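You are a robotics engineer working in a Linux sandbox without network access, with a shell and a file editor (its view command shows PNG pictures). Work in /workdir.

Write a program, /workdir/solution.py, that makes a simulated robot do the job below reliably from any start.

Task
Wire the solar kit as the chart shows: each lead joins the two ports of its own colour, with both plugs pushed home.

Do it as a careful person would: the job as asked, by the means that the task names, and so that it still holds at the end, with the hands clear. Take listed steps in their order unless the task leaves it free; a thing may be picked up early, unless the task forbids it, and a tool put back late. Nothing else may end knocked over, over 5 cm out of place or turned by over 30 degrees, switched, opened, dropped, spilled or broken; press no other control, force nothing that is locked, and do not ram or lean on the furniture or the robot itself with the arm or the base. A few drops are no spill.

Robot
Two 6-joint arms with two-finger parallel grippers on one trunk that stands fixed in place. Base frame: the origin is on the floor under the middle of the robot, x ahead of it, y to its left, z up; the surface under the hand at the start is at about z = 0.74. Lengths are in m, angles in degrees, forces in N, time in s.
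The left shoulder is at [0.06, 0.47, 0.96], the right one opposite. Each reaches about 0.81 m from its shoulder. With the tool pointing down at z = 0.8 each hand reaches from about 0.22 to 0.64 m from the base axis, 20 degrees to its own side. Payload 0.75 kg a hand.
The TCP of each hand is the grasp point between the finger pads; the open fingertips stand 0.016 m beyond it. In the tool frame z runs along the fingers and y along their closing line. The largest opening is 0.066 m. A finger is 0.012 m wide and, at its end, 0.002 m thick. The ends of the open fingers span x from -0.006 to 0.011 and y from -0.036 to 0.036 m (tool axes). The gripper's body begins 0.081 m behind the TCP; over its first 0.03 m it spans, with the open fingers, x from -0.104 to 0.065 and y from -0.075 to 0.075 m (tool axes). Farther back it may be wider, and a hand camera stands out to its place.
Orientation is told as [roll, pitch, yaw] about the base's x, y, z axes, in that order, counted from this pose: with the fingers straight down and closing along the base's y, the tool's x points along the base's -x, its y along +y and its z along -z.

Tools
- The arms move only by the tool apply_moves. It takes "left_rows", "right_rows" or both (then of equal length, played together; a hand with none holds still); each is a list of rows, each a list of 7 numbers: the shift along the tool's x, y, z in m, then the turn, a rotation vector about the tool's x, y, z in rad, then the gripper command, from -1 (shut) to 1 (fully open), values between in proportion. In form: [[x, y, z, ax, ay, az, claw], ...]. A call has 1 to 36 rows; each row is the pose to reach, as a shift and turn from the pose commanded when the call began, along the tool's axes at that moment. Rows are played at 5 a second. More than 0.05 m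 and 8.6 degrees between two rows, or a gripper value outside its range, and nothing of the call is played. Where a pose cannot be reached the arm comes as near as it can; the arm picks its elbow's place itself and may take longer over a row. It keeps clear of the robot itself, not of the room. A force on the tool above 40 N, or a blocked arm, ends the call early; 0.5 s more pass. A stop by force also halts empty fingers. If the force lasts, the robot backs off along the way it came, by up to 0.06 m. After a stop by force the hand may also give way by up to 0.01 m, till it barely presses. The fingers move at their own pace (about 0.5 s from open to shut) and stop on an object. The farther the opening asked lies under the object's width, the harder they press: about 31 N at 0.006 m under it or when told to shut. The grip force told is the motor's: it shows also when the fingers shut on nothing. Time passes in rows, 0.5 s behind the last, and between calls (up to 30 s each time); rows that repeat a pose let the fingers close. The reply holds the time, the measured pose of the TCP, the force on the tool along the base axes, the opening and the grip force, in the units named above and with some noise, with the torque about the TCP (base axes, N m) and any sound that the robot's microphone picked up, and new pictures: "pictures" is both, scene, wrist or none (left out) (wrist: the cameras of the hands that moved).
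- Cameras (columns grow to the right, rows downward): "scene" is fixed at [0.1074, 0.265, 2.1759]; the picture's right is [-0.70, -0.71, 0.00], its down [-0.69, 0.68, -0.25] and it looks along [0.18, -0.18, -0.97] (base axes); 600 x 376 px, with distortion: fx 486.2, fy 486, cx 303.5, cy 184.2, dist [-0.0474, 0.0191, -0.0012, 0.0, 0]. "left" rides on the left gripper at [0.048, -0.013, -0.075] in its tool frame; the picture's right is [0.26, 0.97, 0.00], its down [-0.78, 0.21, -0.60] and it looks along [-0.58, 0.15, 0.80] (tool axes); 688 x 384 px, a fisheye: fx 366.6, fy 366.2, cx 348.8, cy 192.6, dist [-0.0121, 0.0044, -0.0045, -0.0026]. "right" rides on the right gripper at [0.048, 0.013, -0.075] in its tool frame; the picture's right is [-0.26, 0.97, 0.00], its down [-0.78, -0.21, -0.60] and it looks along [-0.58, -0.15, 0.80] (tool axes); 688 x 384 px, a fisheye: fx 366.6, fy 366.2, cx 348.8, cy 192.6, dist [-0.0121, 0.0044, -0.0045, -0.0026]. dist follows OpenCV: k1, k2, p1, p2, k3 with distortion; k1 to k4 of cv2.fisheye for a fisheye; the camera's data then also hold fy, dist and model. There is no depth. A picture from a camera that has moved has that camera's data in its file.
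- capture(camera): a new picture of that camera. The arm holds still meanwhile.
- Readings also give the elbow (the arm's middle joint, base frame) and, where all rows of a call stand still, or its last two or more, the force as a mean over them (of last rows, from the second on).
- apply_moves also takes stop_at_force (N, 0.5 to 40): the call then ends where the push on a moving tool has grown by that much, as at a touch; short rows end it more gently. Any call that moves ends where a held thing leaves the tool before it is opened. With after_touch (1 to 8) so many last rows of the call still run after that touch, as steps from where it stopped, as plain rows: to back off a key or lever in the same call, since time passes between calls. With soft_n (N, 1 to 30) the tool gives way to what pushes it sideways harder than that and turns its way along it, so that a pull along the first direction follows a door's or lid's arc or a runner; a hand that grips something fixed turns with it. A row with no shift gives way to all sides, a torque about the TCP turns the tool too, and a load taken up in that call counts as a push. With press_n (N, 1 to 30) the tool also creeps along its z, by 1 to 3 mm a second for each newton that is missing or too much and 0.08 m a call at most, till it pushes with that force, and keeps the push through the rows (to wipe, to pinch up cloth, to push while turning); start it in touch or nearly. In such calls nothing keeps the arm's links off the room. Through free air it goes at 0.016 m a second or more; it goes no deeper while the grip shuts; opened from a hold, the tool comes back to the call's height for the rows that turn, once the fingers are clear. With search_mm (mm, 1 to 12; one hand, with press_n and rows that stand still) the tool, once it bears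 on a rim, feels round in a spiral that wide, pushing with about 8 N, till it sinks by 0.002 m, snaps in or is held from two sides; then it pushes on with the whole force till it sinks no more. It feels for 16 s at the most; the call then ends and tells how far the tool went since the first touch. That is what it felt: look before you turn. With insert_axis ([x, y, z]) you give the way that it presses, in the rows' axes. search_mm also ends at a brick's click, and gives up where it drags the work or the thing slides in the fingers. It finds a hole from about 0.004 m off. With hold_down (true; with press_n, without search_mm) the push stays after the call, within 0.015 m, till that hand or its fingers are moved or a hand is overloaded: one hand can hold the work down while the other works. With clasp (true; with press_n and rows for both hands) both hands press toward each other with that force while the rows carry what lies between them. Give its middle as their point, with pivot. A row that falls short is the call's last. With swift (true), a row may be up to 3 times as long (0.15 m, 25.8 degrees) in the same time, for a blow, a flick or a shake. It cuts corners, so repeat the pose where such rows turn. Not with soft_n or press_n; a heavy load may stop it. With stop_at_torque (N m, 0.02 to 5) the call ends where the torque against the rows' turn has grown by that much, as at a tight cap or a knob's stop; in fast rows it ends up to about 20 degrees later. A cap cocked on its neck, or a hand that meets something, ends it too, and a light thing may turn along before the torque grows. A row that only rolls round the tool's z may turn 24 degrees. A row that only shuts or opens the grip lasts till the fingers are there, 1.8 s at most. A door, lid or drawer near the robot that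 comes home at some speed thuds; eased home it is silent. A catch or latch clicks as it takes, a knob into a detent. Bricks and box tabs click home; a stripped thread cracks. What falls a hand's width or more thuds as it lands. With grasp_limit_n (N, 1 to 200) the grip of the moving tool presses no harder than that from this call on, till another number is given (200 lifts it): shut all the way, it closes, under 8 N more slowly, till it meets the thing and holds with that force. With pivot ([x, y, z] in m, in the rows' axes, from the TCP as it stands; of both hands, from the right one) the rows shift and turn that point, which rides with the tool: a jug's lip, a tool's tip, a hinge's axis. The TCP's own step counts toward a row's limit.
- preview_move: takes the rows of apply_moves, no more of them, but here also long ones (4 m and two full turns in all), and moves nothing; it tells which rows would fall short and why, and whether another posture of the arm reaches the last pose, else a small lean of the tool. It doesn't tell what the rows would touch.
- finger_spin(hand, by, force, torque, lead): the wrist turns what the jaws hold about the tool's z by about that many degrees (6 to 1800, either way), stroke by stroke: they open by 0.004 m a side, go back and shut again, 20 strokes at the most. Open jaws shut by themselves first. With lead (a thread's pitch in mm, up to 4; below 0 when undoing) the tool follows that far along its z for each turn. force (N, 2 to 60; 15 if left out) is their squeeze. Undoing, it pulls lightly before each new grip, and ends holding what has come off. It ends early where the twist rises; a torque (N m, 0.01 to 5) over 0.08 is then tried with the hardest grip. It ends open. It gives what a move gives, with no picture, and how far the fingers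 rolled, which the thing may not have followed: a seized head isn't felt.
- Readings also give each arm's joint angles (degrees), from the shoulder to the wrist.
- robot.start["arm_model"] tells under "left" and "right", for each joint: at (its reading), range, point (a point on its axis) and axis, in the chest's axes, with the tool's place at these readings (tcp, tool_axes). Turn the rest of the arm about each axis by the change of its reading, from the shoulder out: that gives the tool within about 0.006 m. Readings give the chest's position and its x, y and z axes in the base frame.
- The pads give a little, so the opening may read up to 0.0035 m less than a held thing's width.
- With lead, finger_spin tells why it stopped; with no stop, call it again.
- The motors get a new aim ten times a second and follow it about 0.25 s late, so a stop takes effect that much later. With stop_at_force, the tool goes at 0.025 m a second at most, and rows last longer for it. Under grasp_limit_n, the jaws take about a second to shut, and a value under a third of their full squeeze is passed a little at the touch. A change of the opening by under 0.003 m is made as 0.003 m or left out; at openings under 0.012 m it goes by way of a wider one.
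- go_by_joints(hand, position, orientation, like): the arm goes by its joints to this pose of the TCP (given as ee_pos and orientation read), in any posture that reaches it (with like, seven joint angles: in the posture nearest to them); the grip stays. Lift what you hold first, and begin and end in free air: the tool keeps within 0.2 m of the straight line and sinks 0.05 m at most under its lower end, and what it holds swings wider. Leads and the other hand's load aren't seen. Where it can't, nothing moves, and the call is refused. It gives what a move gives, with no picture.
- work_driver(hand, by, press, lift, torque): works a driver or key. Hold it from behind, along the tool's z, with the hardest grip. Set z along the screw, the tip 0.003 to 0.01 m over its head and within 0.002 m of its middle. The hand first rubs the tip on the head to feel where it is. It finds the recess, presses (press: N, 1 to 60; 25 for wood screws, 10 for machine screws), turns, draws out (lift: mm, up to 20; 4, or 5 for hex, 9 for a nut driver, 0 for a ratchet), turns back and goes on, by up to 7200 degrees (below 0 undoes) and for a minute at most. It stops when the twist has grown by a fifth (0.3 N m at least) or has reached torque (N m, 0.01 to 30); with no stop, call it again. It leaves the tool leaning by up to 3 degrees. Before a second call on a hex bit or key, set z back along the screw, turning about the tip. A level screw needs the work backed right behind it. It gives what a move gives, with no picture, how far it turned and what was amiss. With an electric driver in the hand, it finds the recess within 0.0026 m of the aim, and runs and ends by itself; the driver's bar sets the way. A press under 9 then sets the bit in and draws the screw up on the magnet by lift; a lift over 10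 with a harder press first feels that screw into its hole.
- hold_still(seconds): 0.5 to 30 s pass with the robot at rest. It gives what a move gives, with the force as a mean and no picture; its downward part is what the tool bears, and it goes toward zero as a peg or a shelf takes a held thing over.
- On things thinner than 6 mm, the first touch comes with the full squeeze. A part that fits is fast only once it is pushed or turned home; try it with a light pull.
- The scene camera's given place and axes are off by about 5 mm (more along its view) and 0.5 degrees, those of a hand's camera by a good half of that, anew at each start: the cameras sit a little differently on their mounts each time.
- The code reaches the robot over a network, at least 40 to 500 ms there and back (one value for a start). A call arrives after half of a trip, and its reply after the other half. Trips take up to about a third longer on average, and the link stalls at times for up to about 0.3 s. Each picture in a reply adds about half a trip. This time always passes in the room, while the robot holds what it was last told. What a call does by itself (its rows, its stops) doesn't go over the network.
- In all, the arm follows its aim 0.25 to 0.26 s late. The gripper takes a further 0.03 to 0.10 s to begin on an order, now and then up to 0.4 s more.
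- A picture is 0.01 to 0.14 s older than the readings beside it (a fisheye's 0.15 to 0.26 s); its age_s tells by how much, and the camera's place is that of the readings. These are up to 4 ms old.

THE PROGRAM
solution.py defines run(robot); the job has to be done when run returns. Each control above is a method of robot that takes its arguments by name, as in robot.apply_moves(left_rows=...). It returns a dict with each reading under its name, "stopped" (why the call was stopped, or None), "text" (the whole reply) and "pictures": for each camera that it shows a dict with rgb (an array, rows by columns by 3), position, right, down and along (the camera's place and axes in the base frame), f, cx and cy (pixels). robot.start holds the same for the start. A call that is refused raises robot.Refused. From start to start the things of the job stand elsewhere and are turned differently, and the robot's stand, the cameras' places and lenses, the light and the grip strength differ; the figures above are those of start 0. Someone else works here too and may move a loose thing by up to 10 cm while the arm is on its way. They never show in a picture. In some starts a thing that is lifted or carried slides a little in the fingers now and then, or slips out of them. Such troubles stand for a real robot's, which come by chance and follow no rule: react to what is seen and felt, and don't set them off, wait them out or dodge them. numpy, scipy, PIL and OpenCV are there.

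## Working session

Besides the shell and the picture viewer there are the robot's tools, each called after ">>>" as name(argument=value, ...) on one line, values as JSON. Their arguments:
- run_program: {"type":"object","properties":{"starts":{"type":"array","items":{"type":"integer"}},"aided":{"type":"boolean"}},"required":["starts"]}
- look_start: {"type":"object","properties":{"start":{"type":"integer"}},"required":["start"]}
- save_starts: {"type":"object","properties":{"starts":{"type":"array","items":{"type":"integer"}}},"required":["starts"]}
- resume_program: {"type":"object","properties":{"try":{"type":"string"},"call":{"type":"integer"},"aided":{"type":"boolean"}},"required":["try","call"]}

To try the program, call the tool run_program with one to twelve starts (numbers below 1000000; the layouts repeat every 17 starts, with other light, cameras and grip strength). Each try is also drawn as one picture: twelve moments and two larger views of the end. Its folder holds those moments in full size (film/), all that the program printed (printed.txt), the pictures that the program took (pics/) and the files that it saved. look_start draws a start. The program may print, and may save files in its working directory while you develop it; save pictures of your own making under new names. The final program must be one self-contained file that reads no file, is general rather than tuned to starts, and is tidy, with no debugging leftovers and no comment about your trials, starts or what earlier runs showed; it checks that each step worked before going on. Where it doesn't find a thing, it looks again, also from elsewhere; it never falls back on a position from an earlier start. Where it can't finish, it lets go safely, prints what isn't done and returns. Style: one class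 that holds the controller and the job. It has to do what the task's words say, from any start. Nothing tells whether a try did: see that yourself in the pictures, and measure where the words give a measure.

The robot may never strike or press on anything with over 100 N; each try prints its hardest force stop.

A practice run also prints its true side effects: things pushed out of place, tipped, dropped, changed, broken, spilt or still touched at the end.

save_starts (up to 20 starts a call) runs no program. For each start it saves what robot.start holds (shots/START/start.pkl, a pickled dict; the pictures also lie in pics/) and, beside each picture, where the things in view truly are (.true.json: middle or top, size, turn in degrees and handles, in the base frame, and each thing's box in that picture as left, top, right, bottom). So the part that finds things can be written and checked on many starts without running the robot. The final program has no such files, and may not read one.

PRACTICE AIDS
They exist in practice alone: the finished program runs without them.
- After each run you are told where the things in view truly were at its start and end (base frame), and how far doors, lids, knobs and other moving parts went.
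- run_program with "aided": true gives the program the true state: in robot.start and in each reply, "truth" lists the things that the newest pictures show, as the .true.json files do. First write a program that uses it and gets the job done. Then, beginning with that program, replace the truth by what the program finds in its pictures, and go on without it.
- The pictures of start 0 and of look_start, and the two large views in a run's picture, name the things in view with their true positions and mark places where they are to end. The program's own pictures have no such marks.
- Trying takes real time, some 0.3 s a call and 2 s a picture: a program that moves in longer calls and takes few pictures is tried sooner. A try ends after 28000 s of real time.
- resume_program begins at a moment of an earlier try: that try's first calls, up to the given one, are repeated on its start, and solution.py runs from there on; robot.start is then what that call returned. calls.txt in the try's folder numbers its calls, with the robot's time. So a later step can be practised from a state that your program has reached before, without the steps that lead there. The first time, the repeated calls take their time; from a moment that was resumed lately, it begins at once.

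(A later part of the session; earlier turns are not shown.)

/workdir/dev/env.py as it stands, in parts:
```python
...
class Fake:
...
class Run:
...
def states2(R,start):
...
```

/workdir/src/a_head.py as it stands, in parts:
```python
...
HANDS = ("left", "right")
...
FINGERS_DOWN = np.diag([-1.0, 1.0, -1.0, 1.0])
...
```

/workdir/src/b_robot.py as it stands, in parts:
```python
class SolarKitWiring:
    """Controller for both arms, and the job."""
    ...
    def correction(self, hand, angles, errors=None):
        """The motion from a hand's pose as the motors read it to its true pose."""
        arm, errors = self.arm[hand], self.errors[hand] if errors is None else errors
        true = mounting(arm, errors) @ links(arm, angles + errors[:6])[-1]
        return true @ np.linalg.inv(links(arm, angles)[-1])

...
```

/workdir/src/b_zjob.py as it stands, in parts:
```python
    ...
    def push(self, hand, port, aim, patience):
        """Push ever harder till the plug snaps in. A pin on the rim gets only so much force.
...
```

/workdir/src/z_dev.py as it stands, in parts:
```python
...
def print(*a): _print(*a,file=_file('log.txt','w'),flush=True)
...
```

```bash
cd /workdir && cat > dev/push.py <<'E'
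# push.py RUN colour FIRST LAST
exec(open('/workdir/dev/env.py').read())
def show(name,colour,a,b):
    R=Run(name); start=int(R.dir.split('start')[-1])%17
    w=SolarKitWiring(Fake(start)); w.errors=R.log['end']['errors']
    calls={c[2]['n']:c for c in R.log['calls']}
    print(name)
    for s in states2(R,start):
        if a<=s.n<=b:
            P=w.correction(s.hand,s.q)@s.tool
            T=[t for t in calls[s.n][2].get('truth',[]) if t['name']==colour+' plug']
            t=min(T,key=lambda t:np.linalg.norm(t['centre']-P[:3,3])) if T else None
            e=Rotation.from_matrix(P[:3,:3]@FINGERS_DOWN[:3,:3]).as_euler('yxz',degrees=True)
            print(s.n,s.hand[0],s.rows,'P',(P[:3,3]*1000).round(1),e.round(1),'F',s.W[:3].round(),'M',s.W[3:].round(1),'op',round(calls[s.n][2][s.hand+'_opening']*1000,1),t and ((np.array(t['centre'])*1000),t['yaw'],t['tilt']),'snap'*('snap' in s.text),'' if s.whole else 'STOP')
    return t
if __name__=='__main__':
    a=sys.argv[1:]
    while a: t=show(a[0],a[1],int(a[2]),int(a[3])); a=a[4:]
    print(t)
E
python dev/push.py 021_start54 yellow 672 698 021_start54 yellow 722 747 021_start54 yellow 765 785 021_start56 yellow 866 892
```

```text
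021_start54
672 l 2 P [505.9 374.5 794.2] [-39.5  10.3  -1.2] F [-7.  1.  4.] M [ 0.3 -0.2  0.1] op 13.0 (array([502., 384., 782.]), -89.0, 89)  
673 l 2 P [509.9 375.1 793.8] [-39.4  10.6  -1.4] F [-8.  3.  4.] M [ 0.2 -0.  -0. ] op 13.0 (array([506., 385., 782.]), -89.0, 89)  
674 l 2 P [512.  375.3 793.8] [-39.5  10.2  -1.4] F [-8.  2.  4.] M [ 0.3 -0.2  0.1] op 13.0 (array([508., 384., 782.]), -89.0, 89)  
675 l 2 P [515.  375.9 793.4] [-39.3  10.2  -1.5] F [-9.  2.  4.] M [ 0.3 -0.2  0.1] op 13.0 (array([511., 385., 782.]), -89.0, 89)  
676 l 3 P [516.6 375.7 794.5] [-39.3  10.2  -1.7] F [-14.   3.   2.] M [-0.1  0.2 -0.3] op 13.0 (array([513., 385., 783.]), -90.0, 89)  
677 l 3 P [518.  375.  794.3] [-39.3  10.4  -1.8] F [-20.   4.  -2.] M [ 0.2  0.2 -0. ] op 13.0 (array([514., 385., 783.]), -90.0, 88)  
678 l 2 P [519.1 375.  794.9] [-39.4   9.9  -1.5] F [-24.   2.   3.] M [-0.3  0.6 -0.1] op 13.0 (array([515., 385., 783.]), -90.0, 87)  
679 l 2 P [520.5 375.  795.5] [-39.5   9.7  -1.4] F [-35.   3.   2.] M [-0.1  0.4 -0.3] op 13.0 (array([516., 385., 784.]), -90.0, 84)  
680 l 2 P [521.  375.2 795.8] [-39.6   9.5  -1. ] F [-5.  0.  6.] M [-0.3  0.2 -0.1] op 13.0 (array([516., 384., 784.]), -90.0, 83)  STOP
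681 l 2 P [521.  375.2 795.9] [-39.1  10.   -1.5] F [-8.  1.  6.] M [ 0.1 -0.2  0.1] op 13.0 (array([516., 385., 784.]), -90.0, 83)  
682 l 3 P [521.6 374.4 796.4] [-39.2  10.2  -1.8] F [-5.  2.  2.] M [-0.1  0.  -0.2] op 24.8 (array([516., 385., 784.]), -90.0, 85)  
683 l 5 P [488.5 366.3 832. ] [-38.4  10.2  -2.4] F [ 8. -3. -8.] M [-0.2  0.  -0.3] op 24.8 (array([516., 385., 784.]), -90.0, 85)  
686 l 7 P [484.8 369.  837.1] [-39.5  10.6  -1.1] F [-7.  2.  3.] M [ 0.2 -0.1  0.2] op 31.0 (array([516., 385., 784.]), -90.0, 85)  
688 l 4 P [503.7 372.9 814.1] [-39.5   9.7  -1.4] F [-8.  3.  3.] M [-0.   0.  -0.1] op 31.0 (array([516., 385., 784.]), -90.0, 85)  
689 l 3 P [511.9 373.  801.4] [-39.6   9.8  -1. ] F [-7.  1.  5.] M [-0.3  0.2 -0.1] op 31.0 (array([516., 385., 784.]), -90.0, 85)  
690 l 2 P [520.4 376.9 794.4] [-39.7  10.1  -0.6] F [-7.  1.  5.] M [ 0.2 -0.1  0.2] op 31.0 (array([516., 385., 784.]), -90.0, 85)  
691 l 3 P [520.2 375.7 794.1] [-39.7  10.   -0.8] F [-9.  2.  6.] M [-0.1  0.  -0.2] op 13.0 (array([516., 385., 784.]), -91.0, 85)  
692 l 3 P [520.5 375.4 793.8] [-39.6   9.9  -0.9] F [-20.   2.   4.] M [ 0.2 -0.1  0. ] op 13.0 (array([516., 385., 784.]), -91.0, 85)  
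693 l 3 P [521.  375.1 793.8] [-39.4   9.7  -0.7] F [-29.   2.   7.] M [0.2 0.2 0.1] op 13.0 (array([516., 385., 784.]), -90.0, 85)  
694 l 2 P [522.  375.1 793.5] [-39.5   9.3  -0.5] F [-32.   4.   6.] M [-0.2  0.4 -0.1] op 13.0 (array([517., 384., 784.]), -89.0, 85)  
695 l 2 P [522.7 374.8 793.9] [-39.5   9.3  -0.5] F [-34.   2.   5.] M [-0.4  0.6 -0. ] op 13.0 (array([517., 384., 784.]), -89.0, 84)  
696 l 2 P [522.9 375.2 794.1] [-39.2   9.6  -0.7] F [-2. -0.  4.] M [-0.3  0.1 -0. ] op 13.0 (array([517., 384., 784.]), -89.0, 85)  STOP
697 l 2 P [522.9 375.2 794.1] [-39.4   9.6  -0.7] F [-12.   3.  11.] M [-0.2  0.1 -0.1] op 13.0 (array([517., 384., 784.]), -89.0, 85)  
698 l 4 P [522.1 375.8 793.9] [-39.9  10.2  -0.8] F [8. 2. 6.] M [ 0.2 -0.5 -0. ] op 13.0 (array([517., 385., 783.]), -90.0, 87)  
021_start54
722 l 2 P [504.2 374.2 793.7] [-39.5  10.2  -0. ] F [-8.  2.  3.] M [ 0.3 -0.2  0.1] op 13.0 (array([500., 384., 782.]), -90.0, 89)  
723 l 2 P [509.6 373.7 793.9] [-39.7  10.1  -0.1] F [-8.  2.  4.] M [ 0.3 -0.2  0.1] op 13.0 (array([506., 383., 782.]), -90.0, 89)  
724 l 2 P [510.9 373.9 794.1] [-39.7  10.1  -0.2] F [-7.  2.  5.] M [ 0.3 -0.2  0.1] op 13.0 (array([507., 383., 782.]), -90.0, 89)  
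725 l 2 P [514.4 375.1 793. ] [-39.6  10.2  -0. ] F [-8.  1.  6.] M [ 0.2 -0.1  0.2] op 13.0 (array([510., 385., 782.]), -90.0, 89)  
726 l 3 P [516.7 375.  794.1] [-39.4  10.2  -0.2] F [-14.   2.   1.] M [0.2 0.  0. ] op 13.0 (array([513., 385., 783.]), -90.0, 89)  
727 l 3 P [518.1 375.  793.9] [-39.5   9.9   0.1] F [-19.   0.   1.] M [0.1 0.2 0.2] op 13.0 (array([514., 385., 783.]), -89.0, 89)  
728 l 3 P [519.7 374.5 794.8] [-39.6   9.6   0.1] F [-24.   2.   2.] M [-0.1  0.4  0.1] op 13.0 (array([515., 384., 783.]), -89.0, 87)  
729 l 2 P [520.6 374.3 795.3] [-39.5   9.9  -0.1] F [-36.   4.   2.] M [ 0.2  0.3 -0.1] op 13.0 (array([516., 384., 784.]), -89.0, 85)  
730 l 2 P [520.9 374.7 795.6] [-39.6   9.8   0. ] F [-5.  0.  7.] M [-0.3  0.1 -0.1] op 13.0 (array([516., 384., 784.]), -89.0, 84)  STOP
731 l 2 P [520.8 374.6 795.7] [-39.5   9.9  -0.1] F [-11.   2.   9.] M [-0.2  0.  -0.1] op 13.0 (array([516., 384., 784.]), -89.0, 85)  
732 l 3 P [521.2 375.3 794.2] [-39.3  10.2  -0.2] F [-5.  2.  2.] M [-0.   0.  -0.1] op 24.8 (array([516., 384., 784.]), -89.0, 86)  
733 l 5 P [487.2 368.9 828.3] [-38.3  10.2   0. ] F [ 9. -4. -6.] M [-0.4  0.1 -0.1] op 24.8 (array([516., 384., 784.]), -89.0, 86)  
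736 l 7 P [485.1 369.6 837.7] [-39.5  10.3  -0.9] F [-6.  0.  5.] M [ 0.2 -0.1  0.3] op 31.0 (array([516., 384., 784.]), -89.0, 86)  
738 l 4 P [503.8 371.5 813.1] [-39.4   9.8  -1.1] F [-6.  1.  5.] M [ 0.  -0.   0.1] op 31.0 (array([516., 384., 784.]), -89.0, 86)  
739 l 3 P [513.9 374.  801.6] [-39.4   9.9  -1.1] F [-8.  2.  6.] M [ 0.2 -0.1  0.3] op 31.0 (array([516., 384., 784.]), -89.0, 86)  
740 l 2 P [520.3 375.4 793.4] [-39.4   9.8  -0.9] F [-6.  1.  5.] M [-0.   0.   0.2] op 31.0 (array([516., 384., 784.]), -89.0, 86)  
741 l 3 P [520.4 375.3 793.2] [-39.2   9.9  -1.2] F [-9.  2.  5.] M [ 0.  -0.  -0.1] op 13.0 (array([516., 384., 784.]), -89.0, 86)  
742 l 3 P [520.7 375.1 792.9] [-39.3   9.7  -0.9] F [-23.   5.   8.] M [-0.2  0.2 -0.3] op 13.0 (array([516., 384., 784.]), -89.0, 86)  
743 l 3 P [520.8 375.  792.9] [-39.3   9.8  -0.8] F [-27.   5.   4.] M [-0.2  0.4 -0.4] op 13.0 (array([516., 384., 784.]), -89.0, 86)  
744 l 2 P [521.3 374.8 793.1] [-39.5   9.5  -0.5] F [-28.   1.   4.] M [-0.3  0.4  0.1] op 13.0 (array([516., 384., 784.]), -89.0, 85)  
745 l 2 P [521.7 374.9 793.2] [-39.3   9.9  -0.9] F [-36.   4.   1.] M [ 0.1  0.3 -0.2] op 13.0 (array([517., 384., 784.]), -89.0, 85)  
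746 l 6 P [522.2 375.4 793.4] [-39.7   9.8  -0.6] F [-7.  1.  8.] M [-0.3  0.2 -0.1] op 13.0 (array([517., 384., 784.]), -89.0, 85)  
747 l 4 P [521.8 375.8 793.3] [-39.7  10.2  -0.8] F [10. -0.  9.] M [-0.2 -0.2 -0. ] op 13.0 (array([517., 385., 783.]), -90.0, 86)  
021_start54
765 l 3 P [453.9 382.2 759.4] [-40.2   0.   -1.2] F [-4. -0.  6.] M [-0.1  0.3  0. ] op 13.0 (array([451., 389., 747.]), -90.0, 90)  
766 l 11 P [435.3 376.5 786.2] [-39.7  10.   -1.5] F [-5.  2.  6.] M [-0.2  0.3  0. ] op 13.0 (array([433., 385., 774.]), -90.0, 90)  
768 l 6 P [476.7 375.4 795. ] [-40.1  10.2  -0.6] F [-8.  2.  3.] M [ 0.3 -0.2  0.1] op 13.0 (array([474., 384., 783.]), -90.0, 90)  
769 l 3 P [493.2 375.4 793.6] [-39.3   9.8  -0.7] F [-7.  2.  4.] M [ 0.3 -0.2  0.1] op 13.0 (array([490., 385., 782.]), -90.0, 89)  
770 l 2 P [499.8 374.9 793.8] [-39.4  10.1  -0.9] F [-7.  3.  3.] M [ 0.2 -0.2  0. ] op 13.0 (array([497., 384., 782.]), -90.0, 89)  
771 l 2 P [505.  374.4 793.9] [-39.4  10.1  -0.9] F [-8.  2.  4.] M [ 0.3 -0.2  0.1] op 13.0 (array([502., 384., 782.]), -90.0, 89)  
772 l 2 P [509.  375.  793.8] [-39.5  10.1  -0.7] F [-8.  2.  5.] M [ 0.3 -0.2  0.1] op 13.0 (array([506., 384., 782.]), -90.0, 89)  
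773 l 2 P [510.9 374.9 794.3] [-39.5   9.7  -0.8] F [-7.  2.  4.] M [ 0.3 -0.2  0.1] op 13.0 (array([508., 384., 782.]), -90.0, 89)  
774 l 2 P [514.5 374.6 793.4] [-39.4   9.8  -1. ] F [-10.   2.   5.] M [ 0.2 -0.2  0.1] op 13.0 (array([511., 384., 781.]), -90.0, 89)  
775 l 3 P [516.3 375.4 794.2] [-39.4   9.8  -0.8] F [-16.   3.   2.] M [-0.   0.2 -0.2] op 13.0 (array([513., 385., 782.]), -90.0, 89)  
776 l 3 P [517.9 375.3 793.9] [-39.5   9.5  -0.7] F [-23.   3.   4.] M [-0.1  0.4  0.1] op 13.0 (array([515., 385., 782.]), -90.0, 89)  
777 l 3 P [521.1 374.9 794.8] [-39.4   9.7  -0.9] F [-27.   4.   1.] M [ 0.2  0.3 -0.1] op 13.0 (array([518., 385., 783.]), -90.0, 87)  
778 l 3 P [523.  374.8 794.9] [-39.4   9.6  -0.9] F [-36.   4.   2.] M [ 0.1  0.2 -0.2] op 13.0 (array([519., 385., 783.]), -90.0, 87) snap 
779 l 6 P [522.8 375.2 795. ] [-39.5   9.7  -0.7] F [-11.   3.   8.] M [-0.1  0.  -0.2] op 13.0 (array([519., 385., 783.]), -90.0, 87)  
780 l 3 P [522.4 375.4 793.5] [-39.3   9.8  -0.7] F [-7.  3.  4.] M [-0.1  0.1 -0.2] op 24.8 (array([519., 385., 783.]), -90.0, 87)  
781 l 5 P [487.7 370.2 827.2] [-38.4   9.7  -0.6] F [10. -3. -6.] M [-0.3  0.1 -0.1] op 24.8 (array([519., 385., 783.]), -90.0, 87)  
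784 l 14 P [394.6 289.8 912.5] [ 0.2  0.4 -0.2] F [-4.  2. -4.] M [-0.1 -0.4 -0. ] op 65.5 (array([467., 314., 747.]), -91.0, 90)  
021_start56
866 l 2 P [505.9 112.1 793.6] [-43.8  -0.4   0.3] F [-7.  7.  4.] M [ 0.2 -0.1  0.2] op 13.0 (array([508., 108., 782.]), -90.0, 90)  
867 l 2 P [508.2 112.2 793.9] [-43.7  -0.3   0.1] F [-8.  9.  5.] M [ 0.1 -0.1  0.1] op 13.0 (array([511., 108., 782.]), -90.0, 90)  
868 l 4 P [509.9 111.8 794.2] [-43.8  -0.    0.2] F [-15.   7.   3.] M [ 0.2 -0.   0. ] op 13.0 (array([512., 108., 783.]), -90.0, 90)  
869 l 4 P [511.6 112.2 794. ] [-43.6  -0.2   0.4] F [-21.  10.   2.] M [ 0.   0.1 -0.1] op 13.0 (array([514., 108., 782.]), -90.0, 90)  
870 l 3 P [512.7 112.1 793.9] [-43.6  -0.3   0.6] F [-22.   6.   2.] M [0.1 0.4 0.3] op 13.0 (array([515., 108., 782.]), -89.0, 90)  
871 l 3 P [513.1 112.  793.9] [-43.6  -0.3   0.5] F [-26.   7.   0.] M [0.1 0.5 0.3] op 13.0 (array([515., 108., 782.]), -89.0, 90)  
872 l 3 P [514.7 112.2 795. ] [-43.6  -0.5   0.7] F [-30.   7.   1.] M [0.  0.5 0.4] op 13.0 (array([516., 108., 783.]), -89.0, 87)  
873 l 2 P [514.9 111.7 795.4] [-43.6  -0.2   0.5] F [-3.  2.  1.] M [-0.1 -0.2 -0.2] op 13.0 (array([517., 108., 784.]), -89.0, 86)  STOP
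874 l 2 P [514.9 111.7 795.5] [-43.5  -0.3   0.7] F [-5.  7.  1.] M [-0.1 -0.1 -0.2] op 13.0 (array([517., 108., 784.]), -89.0, 86)  
875 l 3 P [515.  110.7 795.5] [-43.5  -0.5   0.4] F [-2.  2. -0.] M [ 0.2 -0.1  0.1] op 25.0 (array([517., 108., 783.]), -89.0, 86)  
876 l 5 P [477.4 106.9 829. ] [-43.2  -0.5   0.4] F [  9. -11.  -8.] M [-0.2  0.  -0.2] op 25.0 (array([517., 108., 783.]), -89.0, 86)  
879 l 5 P [478.5 115.9 837.1] [-44.   -0.2   0.7] F [-7.  7.  4.] M [0.2 0.  0.2] op 31.0 (array([517., 108., 783.]), -89.0, 86)  
881 l 4 P [496.5 112.1 812.8] [-43.9  -0.2   0.6] F [-5.  8.  5.] M [0.1 0.  0.3] op 31.0 (array([517., 108., 783.]), -89.0, 86)  
882 l 3 P [508.7 111.8 800.6] [-44.   0.   1.] F [-7.  7.  5.] M [0.1 0.  0.2] op 31.0 (array([517., 108., 783.]), -89.0, 86)  
883 l 2 P [516.2 113.1 794.3] [-43.9  -0.2   0.4] F [-7.  8.  5.] M [0.1 0.  0.3] op 31.0 (array([517., 108., 783.]), -89.0, 86)  
884 l 3 P [516.1 112.3 794.3] [-43.9   0.    0.3] F [-9.  9.  6.] M [-0.2  0.  -0.1] op 13.0 (array([517., 108., 783.]), -91.0, 87)  
885 l 4 P [516.2 112.4 794.3] [-43.7   0.2   0.3] F [-19.  13.   5.] M [-0.1  0.  -0.2] op 13.0 (array([517., 108., 783.]), -90.0, 86)  
886 l 4 P [516.4 112.4 794.2] [-43.7   0.1   0.5] F [-22.   7.   5.] M [-0.   0.3  0.2] op 13.0 (array([517., 108., 783.]), -90.0, 86)  
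887 l 3 P [516.5 112.3 794.2] [-43.7   0.    0.6] F [-25.   9.   4.] M [-0.   0.3  0.1] op 13.0 (array([517., 108., 783.]), -90.0, 86)  
888 l 3 P [516.7 112.2 794. ] [-43.6   0.    0.6] F [-28.   6.   2.] M [0.1 0.4 0.3] op 13.0 (array([517., 108., 783.]), -89.0, 86)  
889 l 2 P [517.6 112.  794. ] [-43.7  -0.2   0.5] F [-34.  12.  -1.] M [ 0.   0.2 -0.2] op 13.0 (array([518., 108., 784.]), -89.0, 86)  
890 l 2 P [517.4 111.6 794.2] [-43.6   0.1   0.5] F [-4.  3.  1.] M [-0.1 -0.2 -0.2] op 13.0 (array([518., 108., 784.]), -89.0, 86)  STOP
891 l 2 P [517.4 111.6 794.2] [-43.6   0.1   0.5] F [-6.  5.  4.] M [-0.1 -0.1 -0.1] op 13.0 (array([518., 108., 784.]), -89.0, 86)  
892 l 6 P [517.1 111.7 794.1] [-44.1   0.4   0. ] F [14. -1.  2.] M [-0.  -0.4 -0.2] op 13.0 (array([518., 108., 783.]), -90.0, 86)  
{'name': 'yellow plug', 'centre': [0.518, 0.108, 0.783], 'size': [0.014, 0.014, 0.05], 'yaw': -90.0, 'tilt': 86, 'foot_top_z': [0.775, 0.792]}
```

>>> save_starts(starts=[51,52,53,54,56,57])

```text
shots/51: start.pkl, pics/000_scene.true.json, pics/000_right.true.json, pics/000_left.true.json
shots/52: start.pkl, pics/000_scene.true.json, pics/000_right.true.json, pics/000_left.true.json
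shots/53: start.pkl, pics/000_scene.true.json, pics/000_right.true.json, pics/000_left.true.json
shots/54: start.pkl, pics/000_scene.true.json, pics/000_right.true.json, pics/000_left.true.json
shots/56: start.pkl, pics/000_scene.true.json, pics/000_right.true.json, pics/000_left.true.json
shots/57: start.pkl, pics/000_scene.true.json, pics/000_right.true.json, pics/000_left.true.json
```

```bash
cd /workdir && cat dev/lib.py | head -30
```

```text
import pickle, json, numpy as np, cv2, os
def load(i): return pickle.load(open(f'/workdir/shots/{i}/start.pkl','rb'))
def loadpic(path):
    p=json.load(open(path.replace('.png','.json')))
    p['rgb']=cv2.imread(path)[...,::-1].copy()
    return p
class Cam:
    def __init__(s,p):
        s.p=np.array(p['position'],float); R=np.array([p['right'],p['down'],p['along']],float).T
        u,_,vt=np.linalg.svd(R); s.R=u@vt
        s.K=np.array([[p['f'],0,p['cx']],[0,p.get('fy',p['f']),p['cy']],[0,0,1]]); s.d=np.array(p['dist'],float); s.fish=p['model']=='fisheye'; s.rgb=p['rgb']
    def projc(s,c):
        c=np.asarray(c,float)
        if s.fish:
            r=np.hypot(c[...,0],c[...,1])+1e-12; t=np.arctan2(r,c[...,2]); t2=t*t
            k=t*(1+t2*(s.d[0]+t2*(s.d[1]+t2*(s.d[2]+t2*s.d[3]))))/r
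            x,y=c[...,0]*k,c[...,1]*k
        else:
            a,b=c[...,0]/c[...,2],c[...,1]/c[...,2]; r2=a*a+b*b; k1,k2,p1,p2,k3=s.d
            k=1+r2*(k1+r2*(k2+r2*k3)); x=a*k+2*p1*a*b+p2*(r2+2*a*a); y=b*k+p1*(r2+2*b*b)+2*p2*a*b
        return np.stack([s.K[0,0]*x+s.K[0,2],s.K[1,1]*y+s.K[1,2]],-1)
    def proj(s,P): return s.projc((np.asarray(P,float)-s.p)@s.R)
    def rayc(s,uv):
        uv=np.asarray(uv,float); sh=uv.shape[:-1]; q=uv.reshape(-1,1,2)
        if s.fish:
            x=(q[:,0,0]-s.K[0,2])/s.K[0,0]; y=(q[:,0,1]-s.K[1,2])/s.K[1,1]; rd=np.hypot(x,y)+1e-12; t=rd.copy()
            for _ in range(8):
                t2=t*t; t=rd/(1+t2*(s.d[0]+t2*(s.d[1]+t2*(s.d[2]+t2*s.d[3]))))
            v=np.stack([x/rd*np.sin(t),y/rd*np.sin(t),np.cos(t)],-1)
        else:
```

```bash
cd /workdir && sed -i 's/start=int(R.dir.split(.start.)\[-1\])%17/start=int(R.dir.split("start")[-1])/' dev/push.py && cat > dev/t.py <<'E'
exec(open('/workdir/dev/env.py').read())
import re
allrows=[]
for d in sorted(glob.glob('/workdir/runs/019_start*')+glob.glob('/workdir/runs/021_start*')):
    name=d.split('/')[-1]
    if name=='019_start32': continue
    R=Run(name); start=int(d.split('start')[-1]); S=states2(R,start)
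    # pushes: held plug, near face
    L=open(d+'/log.txt').read().split('\n'); ends=[int(l.split()[0]) for l in L if ' push ' in l]
    by={(s.n,s.hand):s for s in S}
    for hand in HANDS:
        X=[];Y=[];fr=[]
        for e in ends:
            if (e,hand) not in by: continue
            l=[l for l in L if ' push ' in l and int(l.split()[0])==e][0]; k=l.count('F')
            seq=[by.get((n,hand)) for n in range(e-k,e)]
            seq=[s for s in seq if s is not None and s.whole]
            if len(seq)<3: continue
            fr.append(seq[0].tau)
            for s in seq: X.append(s.dq); Y.append(s.tau)
        X=np.array(X);Y=np.array(Y)
        K=[np.polyfit(X[:,j],Y[:,j],1) for j in range(6)]
        res=[np.std(Y[:,j]-np.polyval(K[j],X[:,j])) for j in range(6)]
        print(name,hand,len(X),'K',np.round([k[0] for k in K]),'off',np.round([k[1] for k in K],1),'res',np.round(res,1),'fric',np.median(fr,0).round(1),'tau0 range',Y[:,0].min().round(1),Y[:,0].max().round(1))
E
python dev/t.py
```

```text
019_start11 left 28 K [ 60. 148. 113.  45. 184.   2.] off [ 0.4  0.1 -4.6 -0.6 -0.5 -0. ] res [0.6 0.9 2.3 0.5 0.5 0.1] fric [ 0.7  0.6 -2.8 -0.4 -1.4  0.1] tau0 range -6.4 1.7
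019_start11 right 50 K [ 66. 143.  81.  26. 100.   2.] off [ 0.5 -1.4 -4.8 -0.8 -1.9 -0. ] res [0.7 1.3 2.6 0.4 0.9 0.1] fric [ 0.5  0.3 -2.9 -0.4 -1.4  0. ] tau0 range -7.5 1.6
019_start14 left 33 K [ 61. 200. 137.  30. 130.   6.] off [ 0.6 -0.6 -5.3 -0.7 -1.3 -0. ] res [0.4 0.8 3.  0.5 0.7 0.1] fric [ 0.3  0.  -3.2 -0.4 -1.5  0.1] tau0 range -5.9 1.6
019_start14 right 53 K [ 56. 193. 154.  30. 140.   1.] off [ 0.3 -0.1 -4.9 -0.6 -1.3  0. ] res [0.6 1.  2.7 0.6 0.8 0.1] fric [ 0.7  0.6 -2.2 -0.3 -1.4  0.1] tau0 range -6.4 1.5
019_start26 left 39 K [ 60. 194. 121.  47. 127.   3.] off [ 0.3 -0.2 -4.6 -0.6 -1.1  0. ] res [0.7 1.  2.9 0.3 0.8 0.1] fric [ 0.2  0.7 -2.1 -0.4 -1.   0.1] tau0 range -7.1 1.2
019_start26 right 38 K [ 61.  60.  49.  44. 127.   3.] off [ 0.3 -2.7 -5.8 -0.5 -1.6  0. ] res [0.7 2.1 2.9 0.4 1.3 0.1] fric [ 1.3  0.1 -2.9 -0.4 -1.7  0.1] tau0 range -6.0 2.2
019_start30 left 28 K [ 61. 171. 202.  43. 128.   6.] off [ 0.4 -0.  -2.6 -0.8 -0.6 -0. ] res [0.6 1.  1.8 0.4 0.7 0.1] fric [ 0.8  0.6 -3.1 -0.5 -1.4  0. ] tau0 range -5.3 1.5
019_start30 right 54 K [ 61. 171. 175.  34. 149.   3.] off [ 0.6 -1.8 -3.4 -0.8 -2.4  0. ] res [0.6 1.  2.5 0.4 0.8 0.1] fric [ 0.8  0.3 -3.1 -0.4 -2.   0.1] tau0 range -6.5 1.9
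019_start4 left 31 K [ 57. 135. 108.  47. 101.   6.] off [ 0.4 -0.9 -4.6 -0.7 -1.4 -0. ] res [0.7 1.3 2.9 0.4 0.8 0.1] fric [ 0.1  0.9 -2.  -0.4 -0.8  0. ] tau0 range -6.4 1.9
019_start4 right 42 K [ 62. 149.   4.  40. 138.   4.] off [ 0.6 -0.4 -6.1 -0.4 -1.  -0. ] res [0.6 0.9 2.4 0.5 0.7 0.1] fric [ 0.8  0.3 -2.8 -0.3 -1.8  0.1] tau0 range -7.1 2.0
021_start51 left 29 K [ 61. 140. 182.  31. 134.  -0.] off [ 0.1  0.5 -2.6 -0.9 -0.4 -0.1] res [0.5 0.9 2.2 0.4 0.7 0.1] fric [ 0.5  0.6 -2.7 -0.3 -1.3  0.1] tau0 range -7.2 1.1
021_start51 right 39 K [ 59. 174. 137.  25. 141.   3.] off [ 0.5 -1.2 -4.3 -0.9 -1.6 -0. ] res [0.6 0.9 2.5 0.5 0.9 0.1] fric [ 0.5  0.5 -2.5 -0.3 -1.3  0.1] tau0 range -6.2 2.2
021_start52 left 29 K [ 57. 140. 135.  41. 124.   4.] off [ 0.3 -1.4 -3.8 -0.6 -1.3 -0.1] res [0.6 1.2 2.2 0.4 1.  0.1] fric [ 0.4  0.6 -2.8 -0.4 -1.1  0. ] tau0 range -5.4 1.0
021_start52 right 49 K [ 61. 169. 113.  39. 167.  -1.] off [ 0.7 -1.5 -4.  -0.8 -1.7 -0. ] res [0.7 0.8 2.4 0.4 1.1 0.1] fric [ 0.8  0.6 -2.7 -0.4 -1.9  0.1] tau0 range -6.8 1.7
021_start53 left 32 K [ 58. 165. 105.  41. 151.   1.] off [ 0.5 -0.3 -4.6 -0.5 -0.8 -0. ] res [0.7 0.8 2.4 0.4 0.8 0.1] fric [ 0.5  0.9 -1.8 -0.3 -0.8 -0. ] tau0 range -6.1 1.6
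021_start53 right 105 K [ 61. 190. 202.  30. 129.   2.] off [ 0.4 -0.7 -3.4 -0.8 -1.1  0. ] res [0.5 1.1 2.4 0.5 0.7 0.1] fric [ 0.4  1.1 -2.  -0.3 -0.5  0. ] tau0 range -7.1 1.1
021_start54 left 54 K [ 58. 188. 192.  36. 147.   5.] off [ 0.5 -0.6 -3.6 -0.7 -0.9  0.1] res [0.5 0.9 2.2 0.5 0.9 0.1] fric [ 0.3  0.7 -2.5 -0.3 -0.6  0.1] tau0 range -5.8 1.8
021_start54 right 51 K [ 55. 136. 147.  27. 140.   4.] off [ 0.2 -1.4 -4.5 -0.6 -1.1 -0.1] res [0.6 1.  2.3 0.5 0.9 0.1] fric [ 0.6  0.7 -2.4 -0.3 -0.9  0.1] tau0 range -6.5 1.4
021_start56 left 56 K [ 65. 165. 151.  34. 123.   1.] off [ 0.5 -1.  -4.6 -0.8 -1.6 -0. ] res [0.6 1.1 2.8 0.4 0.8 0.1] fric [ 0.8  0.7 -2.7 -0.4 -1.7  0. ] tau0 range -7.6 1.1
021_start56 right 130 K [ 61. 170. 145.  37. 140.   2.] off [ 0.4 -0.7 -4.8 -0.8 -1.3  0. ] res [0.6 1.1 2.7 0.4 0.9 0.1] fric [ 0.4  0.6 -2.3 -0.3 -1.4  0. ] tau0 range -7.4 1.8
021_start57 left 28 K [ 59. 158. 148.  42. 122.   0.] off [ 0.4 -0.5 -5.  -0.2 -1.4  0. ] res [0.5 0.8 2.2 0.4 0.5 0.1] fric [ 0.3  0.4 -2.8 -0.4 -1.3  0.1] tau0 range -5.9 1.0
021_start57 right 38 K [ 67. 154.  98.  32. 128.   2.] off [ 0.9 -1.4 -5.1 -0.6 -1.6 -0. ] res [0.6 0.8 2.2 0.3 0.6 0.1] fric [ 0.9  0.5 -2.9 -0.4 -1.8  0. ] tau0 range -7.5 1.7
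```

```bash
cd /workdir && python - <<'E'
s=open('dev/t.py').read()
s=s.replace("for s in seq: X.append(s.dq); Y.append(s.tau)","X+=list(np.array([s.dq for s in seq])-np.mean([s.dq for s in seq],0)); Y+=list(np.array([s.tau for s in seq])-np.mean([s.tau for s in seq],0)); Z.append((seq[-1].W[:3]-seq[0].W[:3],(seq[-1].tool-seq[0].tool)[:3,3]*1000))")
s=s.replace("X=[];Y=[];fr=[]","X=[];Y=[];fr=[];Z=[]")
s=s.replace("'off',np.round([k[1] for k in K],1),","'dF,dP',np.mean(Z,0).round(1).tolist(),").replace(",'tau0 range',Y[:,0].min().round(1),Y[:,0].max().round(1)","")
open('dev/t.py','w').write(s)
E
python dev/t.py
```

```text
019_start11 left 28 K [ 68. 194. 193.  42. 117.   1.] dF,dP [[-18.6, 1.7, -4.1], [8.1, 1.0, 1.1]] res [0.4 0.5 2.1 0.3 0.4 0.1] fric [ 0.7  0.6 -2.8 -0.4 -1.4  0.1]
019_start11 right 50 K [ 71. 153. 106.  38.  82.   5.] dF,dP [[-17.4, -0.7, -4.0], [7.8, -0.4, 0.5]] res [0.5 0.9 2.5 0.3 0.7 0.1] fric [ 0.5  0.3 -2.9 -0.4 -1.4  0. ]
019_start14 left 33 K [ 65. 209. 240.  43.  78.   9.] dF,dP [[-22.0, 2.0, -5.9], [8.9, 0.3, -0.1]] res [0.3 0.6 2.6 0.3 0.3 0.1] fric [ 0.3  0.  -3.2 -0.4 -1.5  0.1]
019_start14 right 53 K [ 64. 194. 227.  41. 111.   3.] dF,dP [[-22.0, -1.5, -4.9], [6.7, 1.2, 0.2]] res [0.4 0.7 2.4 0.4 0.4 0.1] fric [ 0.7  0.6 -2.2 -0.3 -1.4  0.1]
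019_start26 left 39 K [ 61. 205. 145.  44.  91.   1.] dF,dP [[-18.8, 2.1, -5.2], [6.1, 0.3, 0.6]] res [0.4 0.8 2.5 0.2 0.3 0.1] fric [ 0.2  0.7 -2.1 -0.4 -1.   0.1]
019_start26 right 38 K [ 70. 196. 147.  41. 111.   4.] dF,dP [[-17.9, -0.1, -6.2], [8.0, 0.2, -0.4]] res [0.4 0.6 2.5 0.3 0.3 0.1] fric [ 1.3  0.1 -2.9 -0.4 -1.7  0.1]
019_start30 left 28 K [ 68. 207. 306.  44.  67.   7.] dF,dP [[-17.1, -1.1, -5.7], [8.5, 0.3, 0.7]] res [0.4 0.7 1.3 0.3 0.4 0.1] fric [ 0.8  0.6 -3.1 -0.5 -1.4  0. ]
019_start30 right 54 K [ 69. 187. 240.  42. 101.   4.] dF,dP [[-19.0, -0.6, -4.0], [5.7, -0.0, 0.2]] res [0.3 0.5 2.3 0.3 0.4 0.1] fric [ 0.8  0.3 -3.1 -0.4 -2.   0.1]
019_start4 left 31 K [ 62. 207. 192.  49.  92.   6.] dF,dP [[-20.8, 3.8, -5.9], [8.0, -0.1, 0.7]] res [0.5 0.6 2.7 0.3 0.5 0.1] fric [ 0.1  0.9 -2.  -0.4 -0.8  0. ]
019_start4 right 42 K [ 70. 166.  64.  42.  90.   5.] dF,dP [[-16.8, -0.6, -5.2], [7.4, 0.6, 0.2]] res [0.4 0.6 2.3 0.3 0.4 0.1] fric [ 0.8  0.3 -2.8 -0.3 -1.8  0.1]
021_start51 left 29 K [ 66. 162. 237.  33.  75.  -0.] dF,dP [[-22.0, 2.2, -1.4], [9.3, 1.2, 1.6]] res [0.4 0.7 2.1 0.3 0.3 0.1] fric [ 0.5  0.6 -2.7 -0.3 -1.3  0.1]
021_start51 right 39 K [ 68. 192. 246.  37. 106.   4.] dF,dP [[-21.5, -2.6, -3.6], [9.0, -1.2, 0.9]] res [0.3 0.5 2.1 0.3 0.3 0.1] fric [ 0.5  0.5 -2.5 -0.3 -1.3  0.1]
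021_start52 left 29 K [ 60. 202. 198.  43.  81.   5.] dF,dP [[-17.3, 1.9, -5.5], [8.2, 0.7, 0.9]] res [0.3 0.5 2.  0.3 0.3 0.1] fric [ 0.4  0.6 -2.8 -0.4 -1.1  0. ]
021_start52 right 49 K [ 69. 170. 193.  44. 108.  -3.] dF,dP [[-19.1, -0.0, -4.7], [7.1, -0.1, -0.0]] res [0.4 0.7 2.2 0.3 0.5 0.1] fric [ 0.8  0.6 -2.7 -0.4 -1.9  0.1]
021_start53 left 32 K [ 69. 176. 181.  41.  80.   3.] dF,dP [[-20.2, 2.8, -3.6], [7.2, 0.9, 0.5]] res [0.4 0.6 2.2 0.3 0.4 0.1] fric [ 0.5  0.9 -1.8 -0.3 -0.8 -0. ]
021_start53 right 105 K [ 64. 207. 292.  43. 120.   5.] dF,dP [[-22.5, -1.7, -3.4], [5.3, -0.2, 0.2]] res [0.4 0.7 1.8 0.3 0.5 0.1] fric [ 0.4  1.1 -2.  -0.3 -0.5  0. ]
021_start54 left 54 K [ 68. 199. 260.  44.  78.   7.] dF,dP [[-23.7, 2.0, -3.5], [5.8, 0.0, 0.5]] res [0.3 0.7 1.8 0.3 0.3 0.1] fric [ 0.3  0.7 -2.5 -0.3 -0.6  0.1]
021_start54 right 51 K [ 65. 168. 233.  34. 114.   3.] dF,dP [[-21.9, -0.2, -2.7], [8.0, -0.4, 0.6]] res [0.4 0.5 1.9 0.3 0.4 0.1] fric [ 0.6  0.7 -2.4 -0.3 -0.9  0.1]
021_start56 left 56 K [ 68. 180. 213.  42.  95.   1.] dF,dP [[-23.2, 1.4, -4.6], [6.7, 0.5, 0.7]] res [0.4 0.7 2.7 0.2 0.4 0.1] fric [ 0.8  0.7 -2.7 -0.4 -1.7  0. ]
021_start56 right 130 K [ 66. 186. 233.  42. 110.   5.] dF,dP [[-21.4, -1.8, -4.4], [4.7, 0.7, 0.2]] res [0.4 0.6 2.3 0.3 0.4 0.1] fric [ 0.4  0.6 -2.3 -0.3 -1.4  0. ]
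021_start57 left 28 K [ 63. 179. 244.  40.  89.  -0.] dF,dP [[-17.7, 1.7, -3.4], [8.8, 1.0, 0.9]] res [0.3 0.5 1.8 0.3 0.4 0.1] fric [ 0.3  0.4 -2.8 -0.4 -1.3  0.1]
021_start57 right 38 K [ 74. 164. 174.  36.  82.   1.] dF,dP [[-16.8, 0.9, -4.9], [9.1, -0.4, 0.7]] res [0.3 0.6 1.9 0.2 0.4 0.1] fric [ 0.9  0.5 -2.9 -0.4 -1.8  0. ]
```

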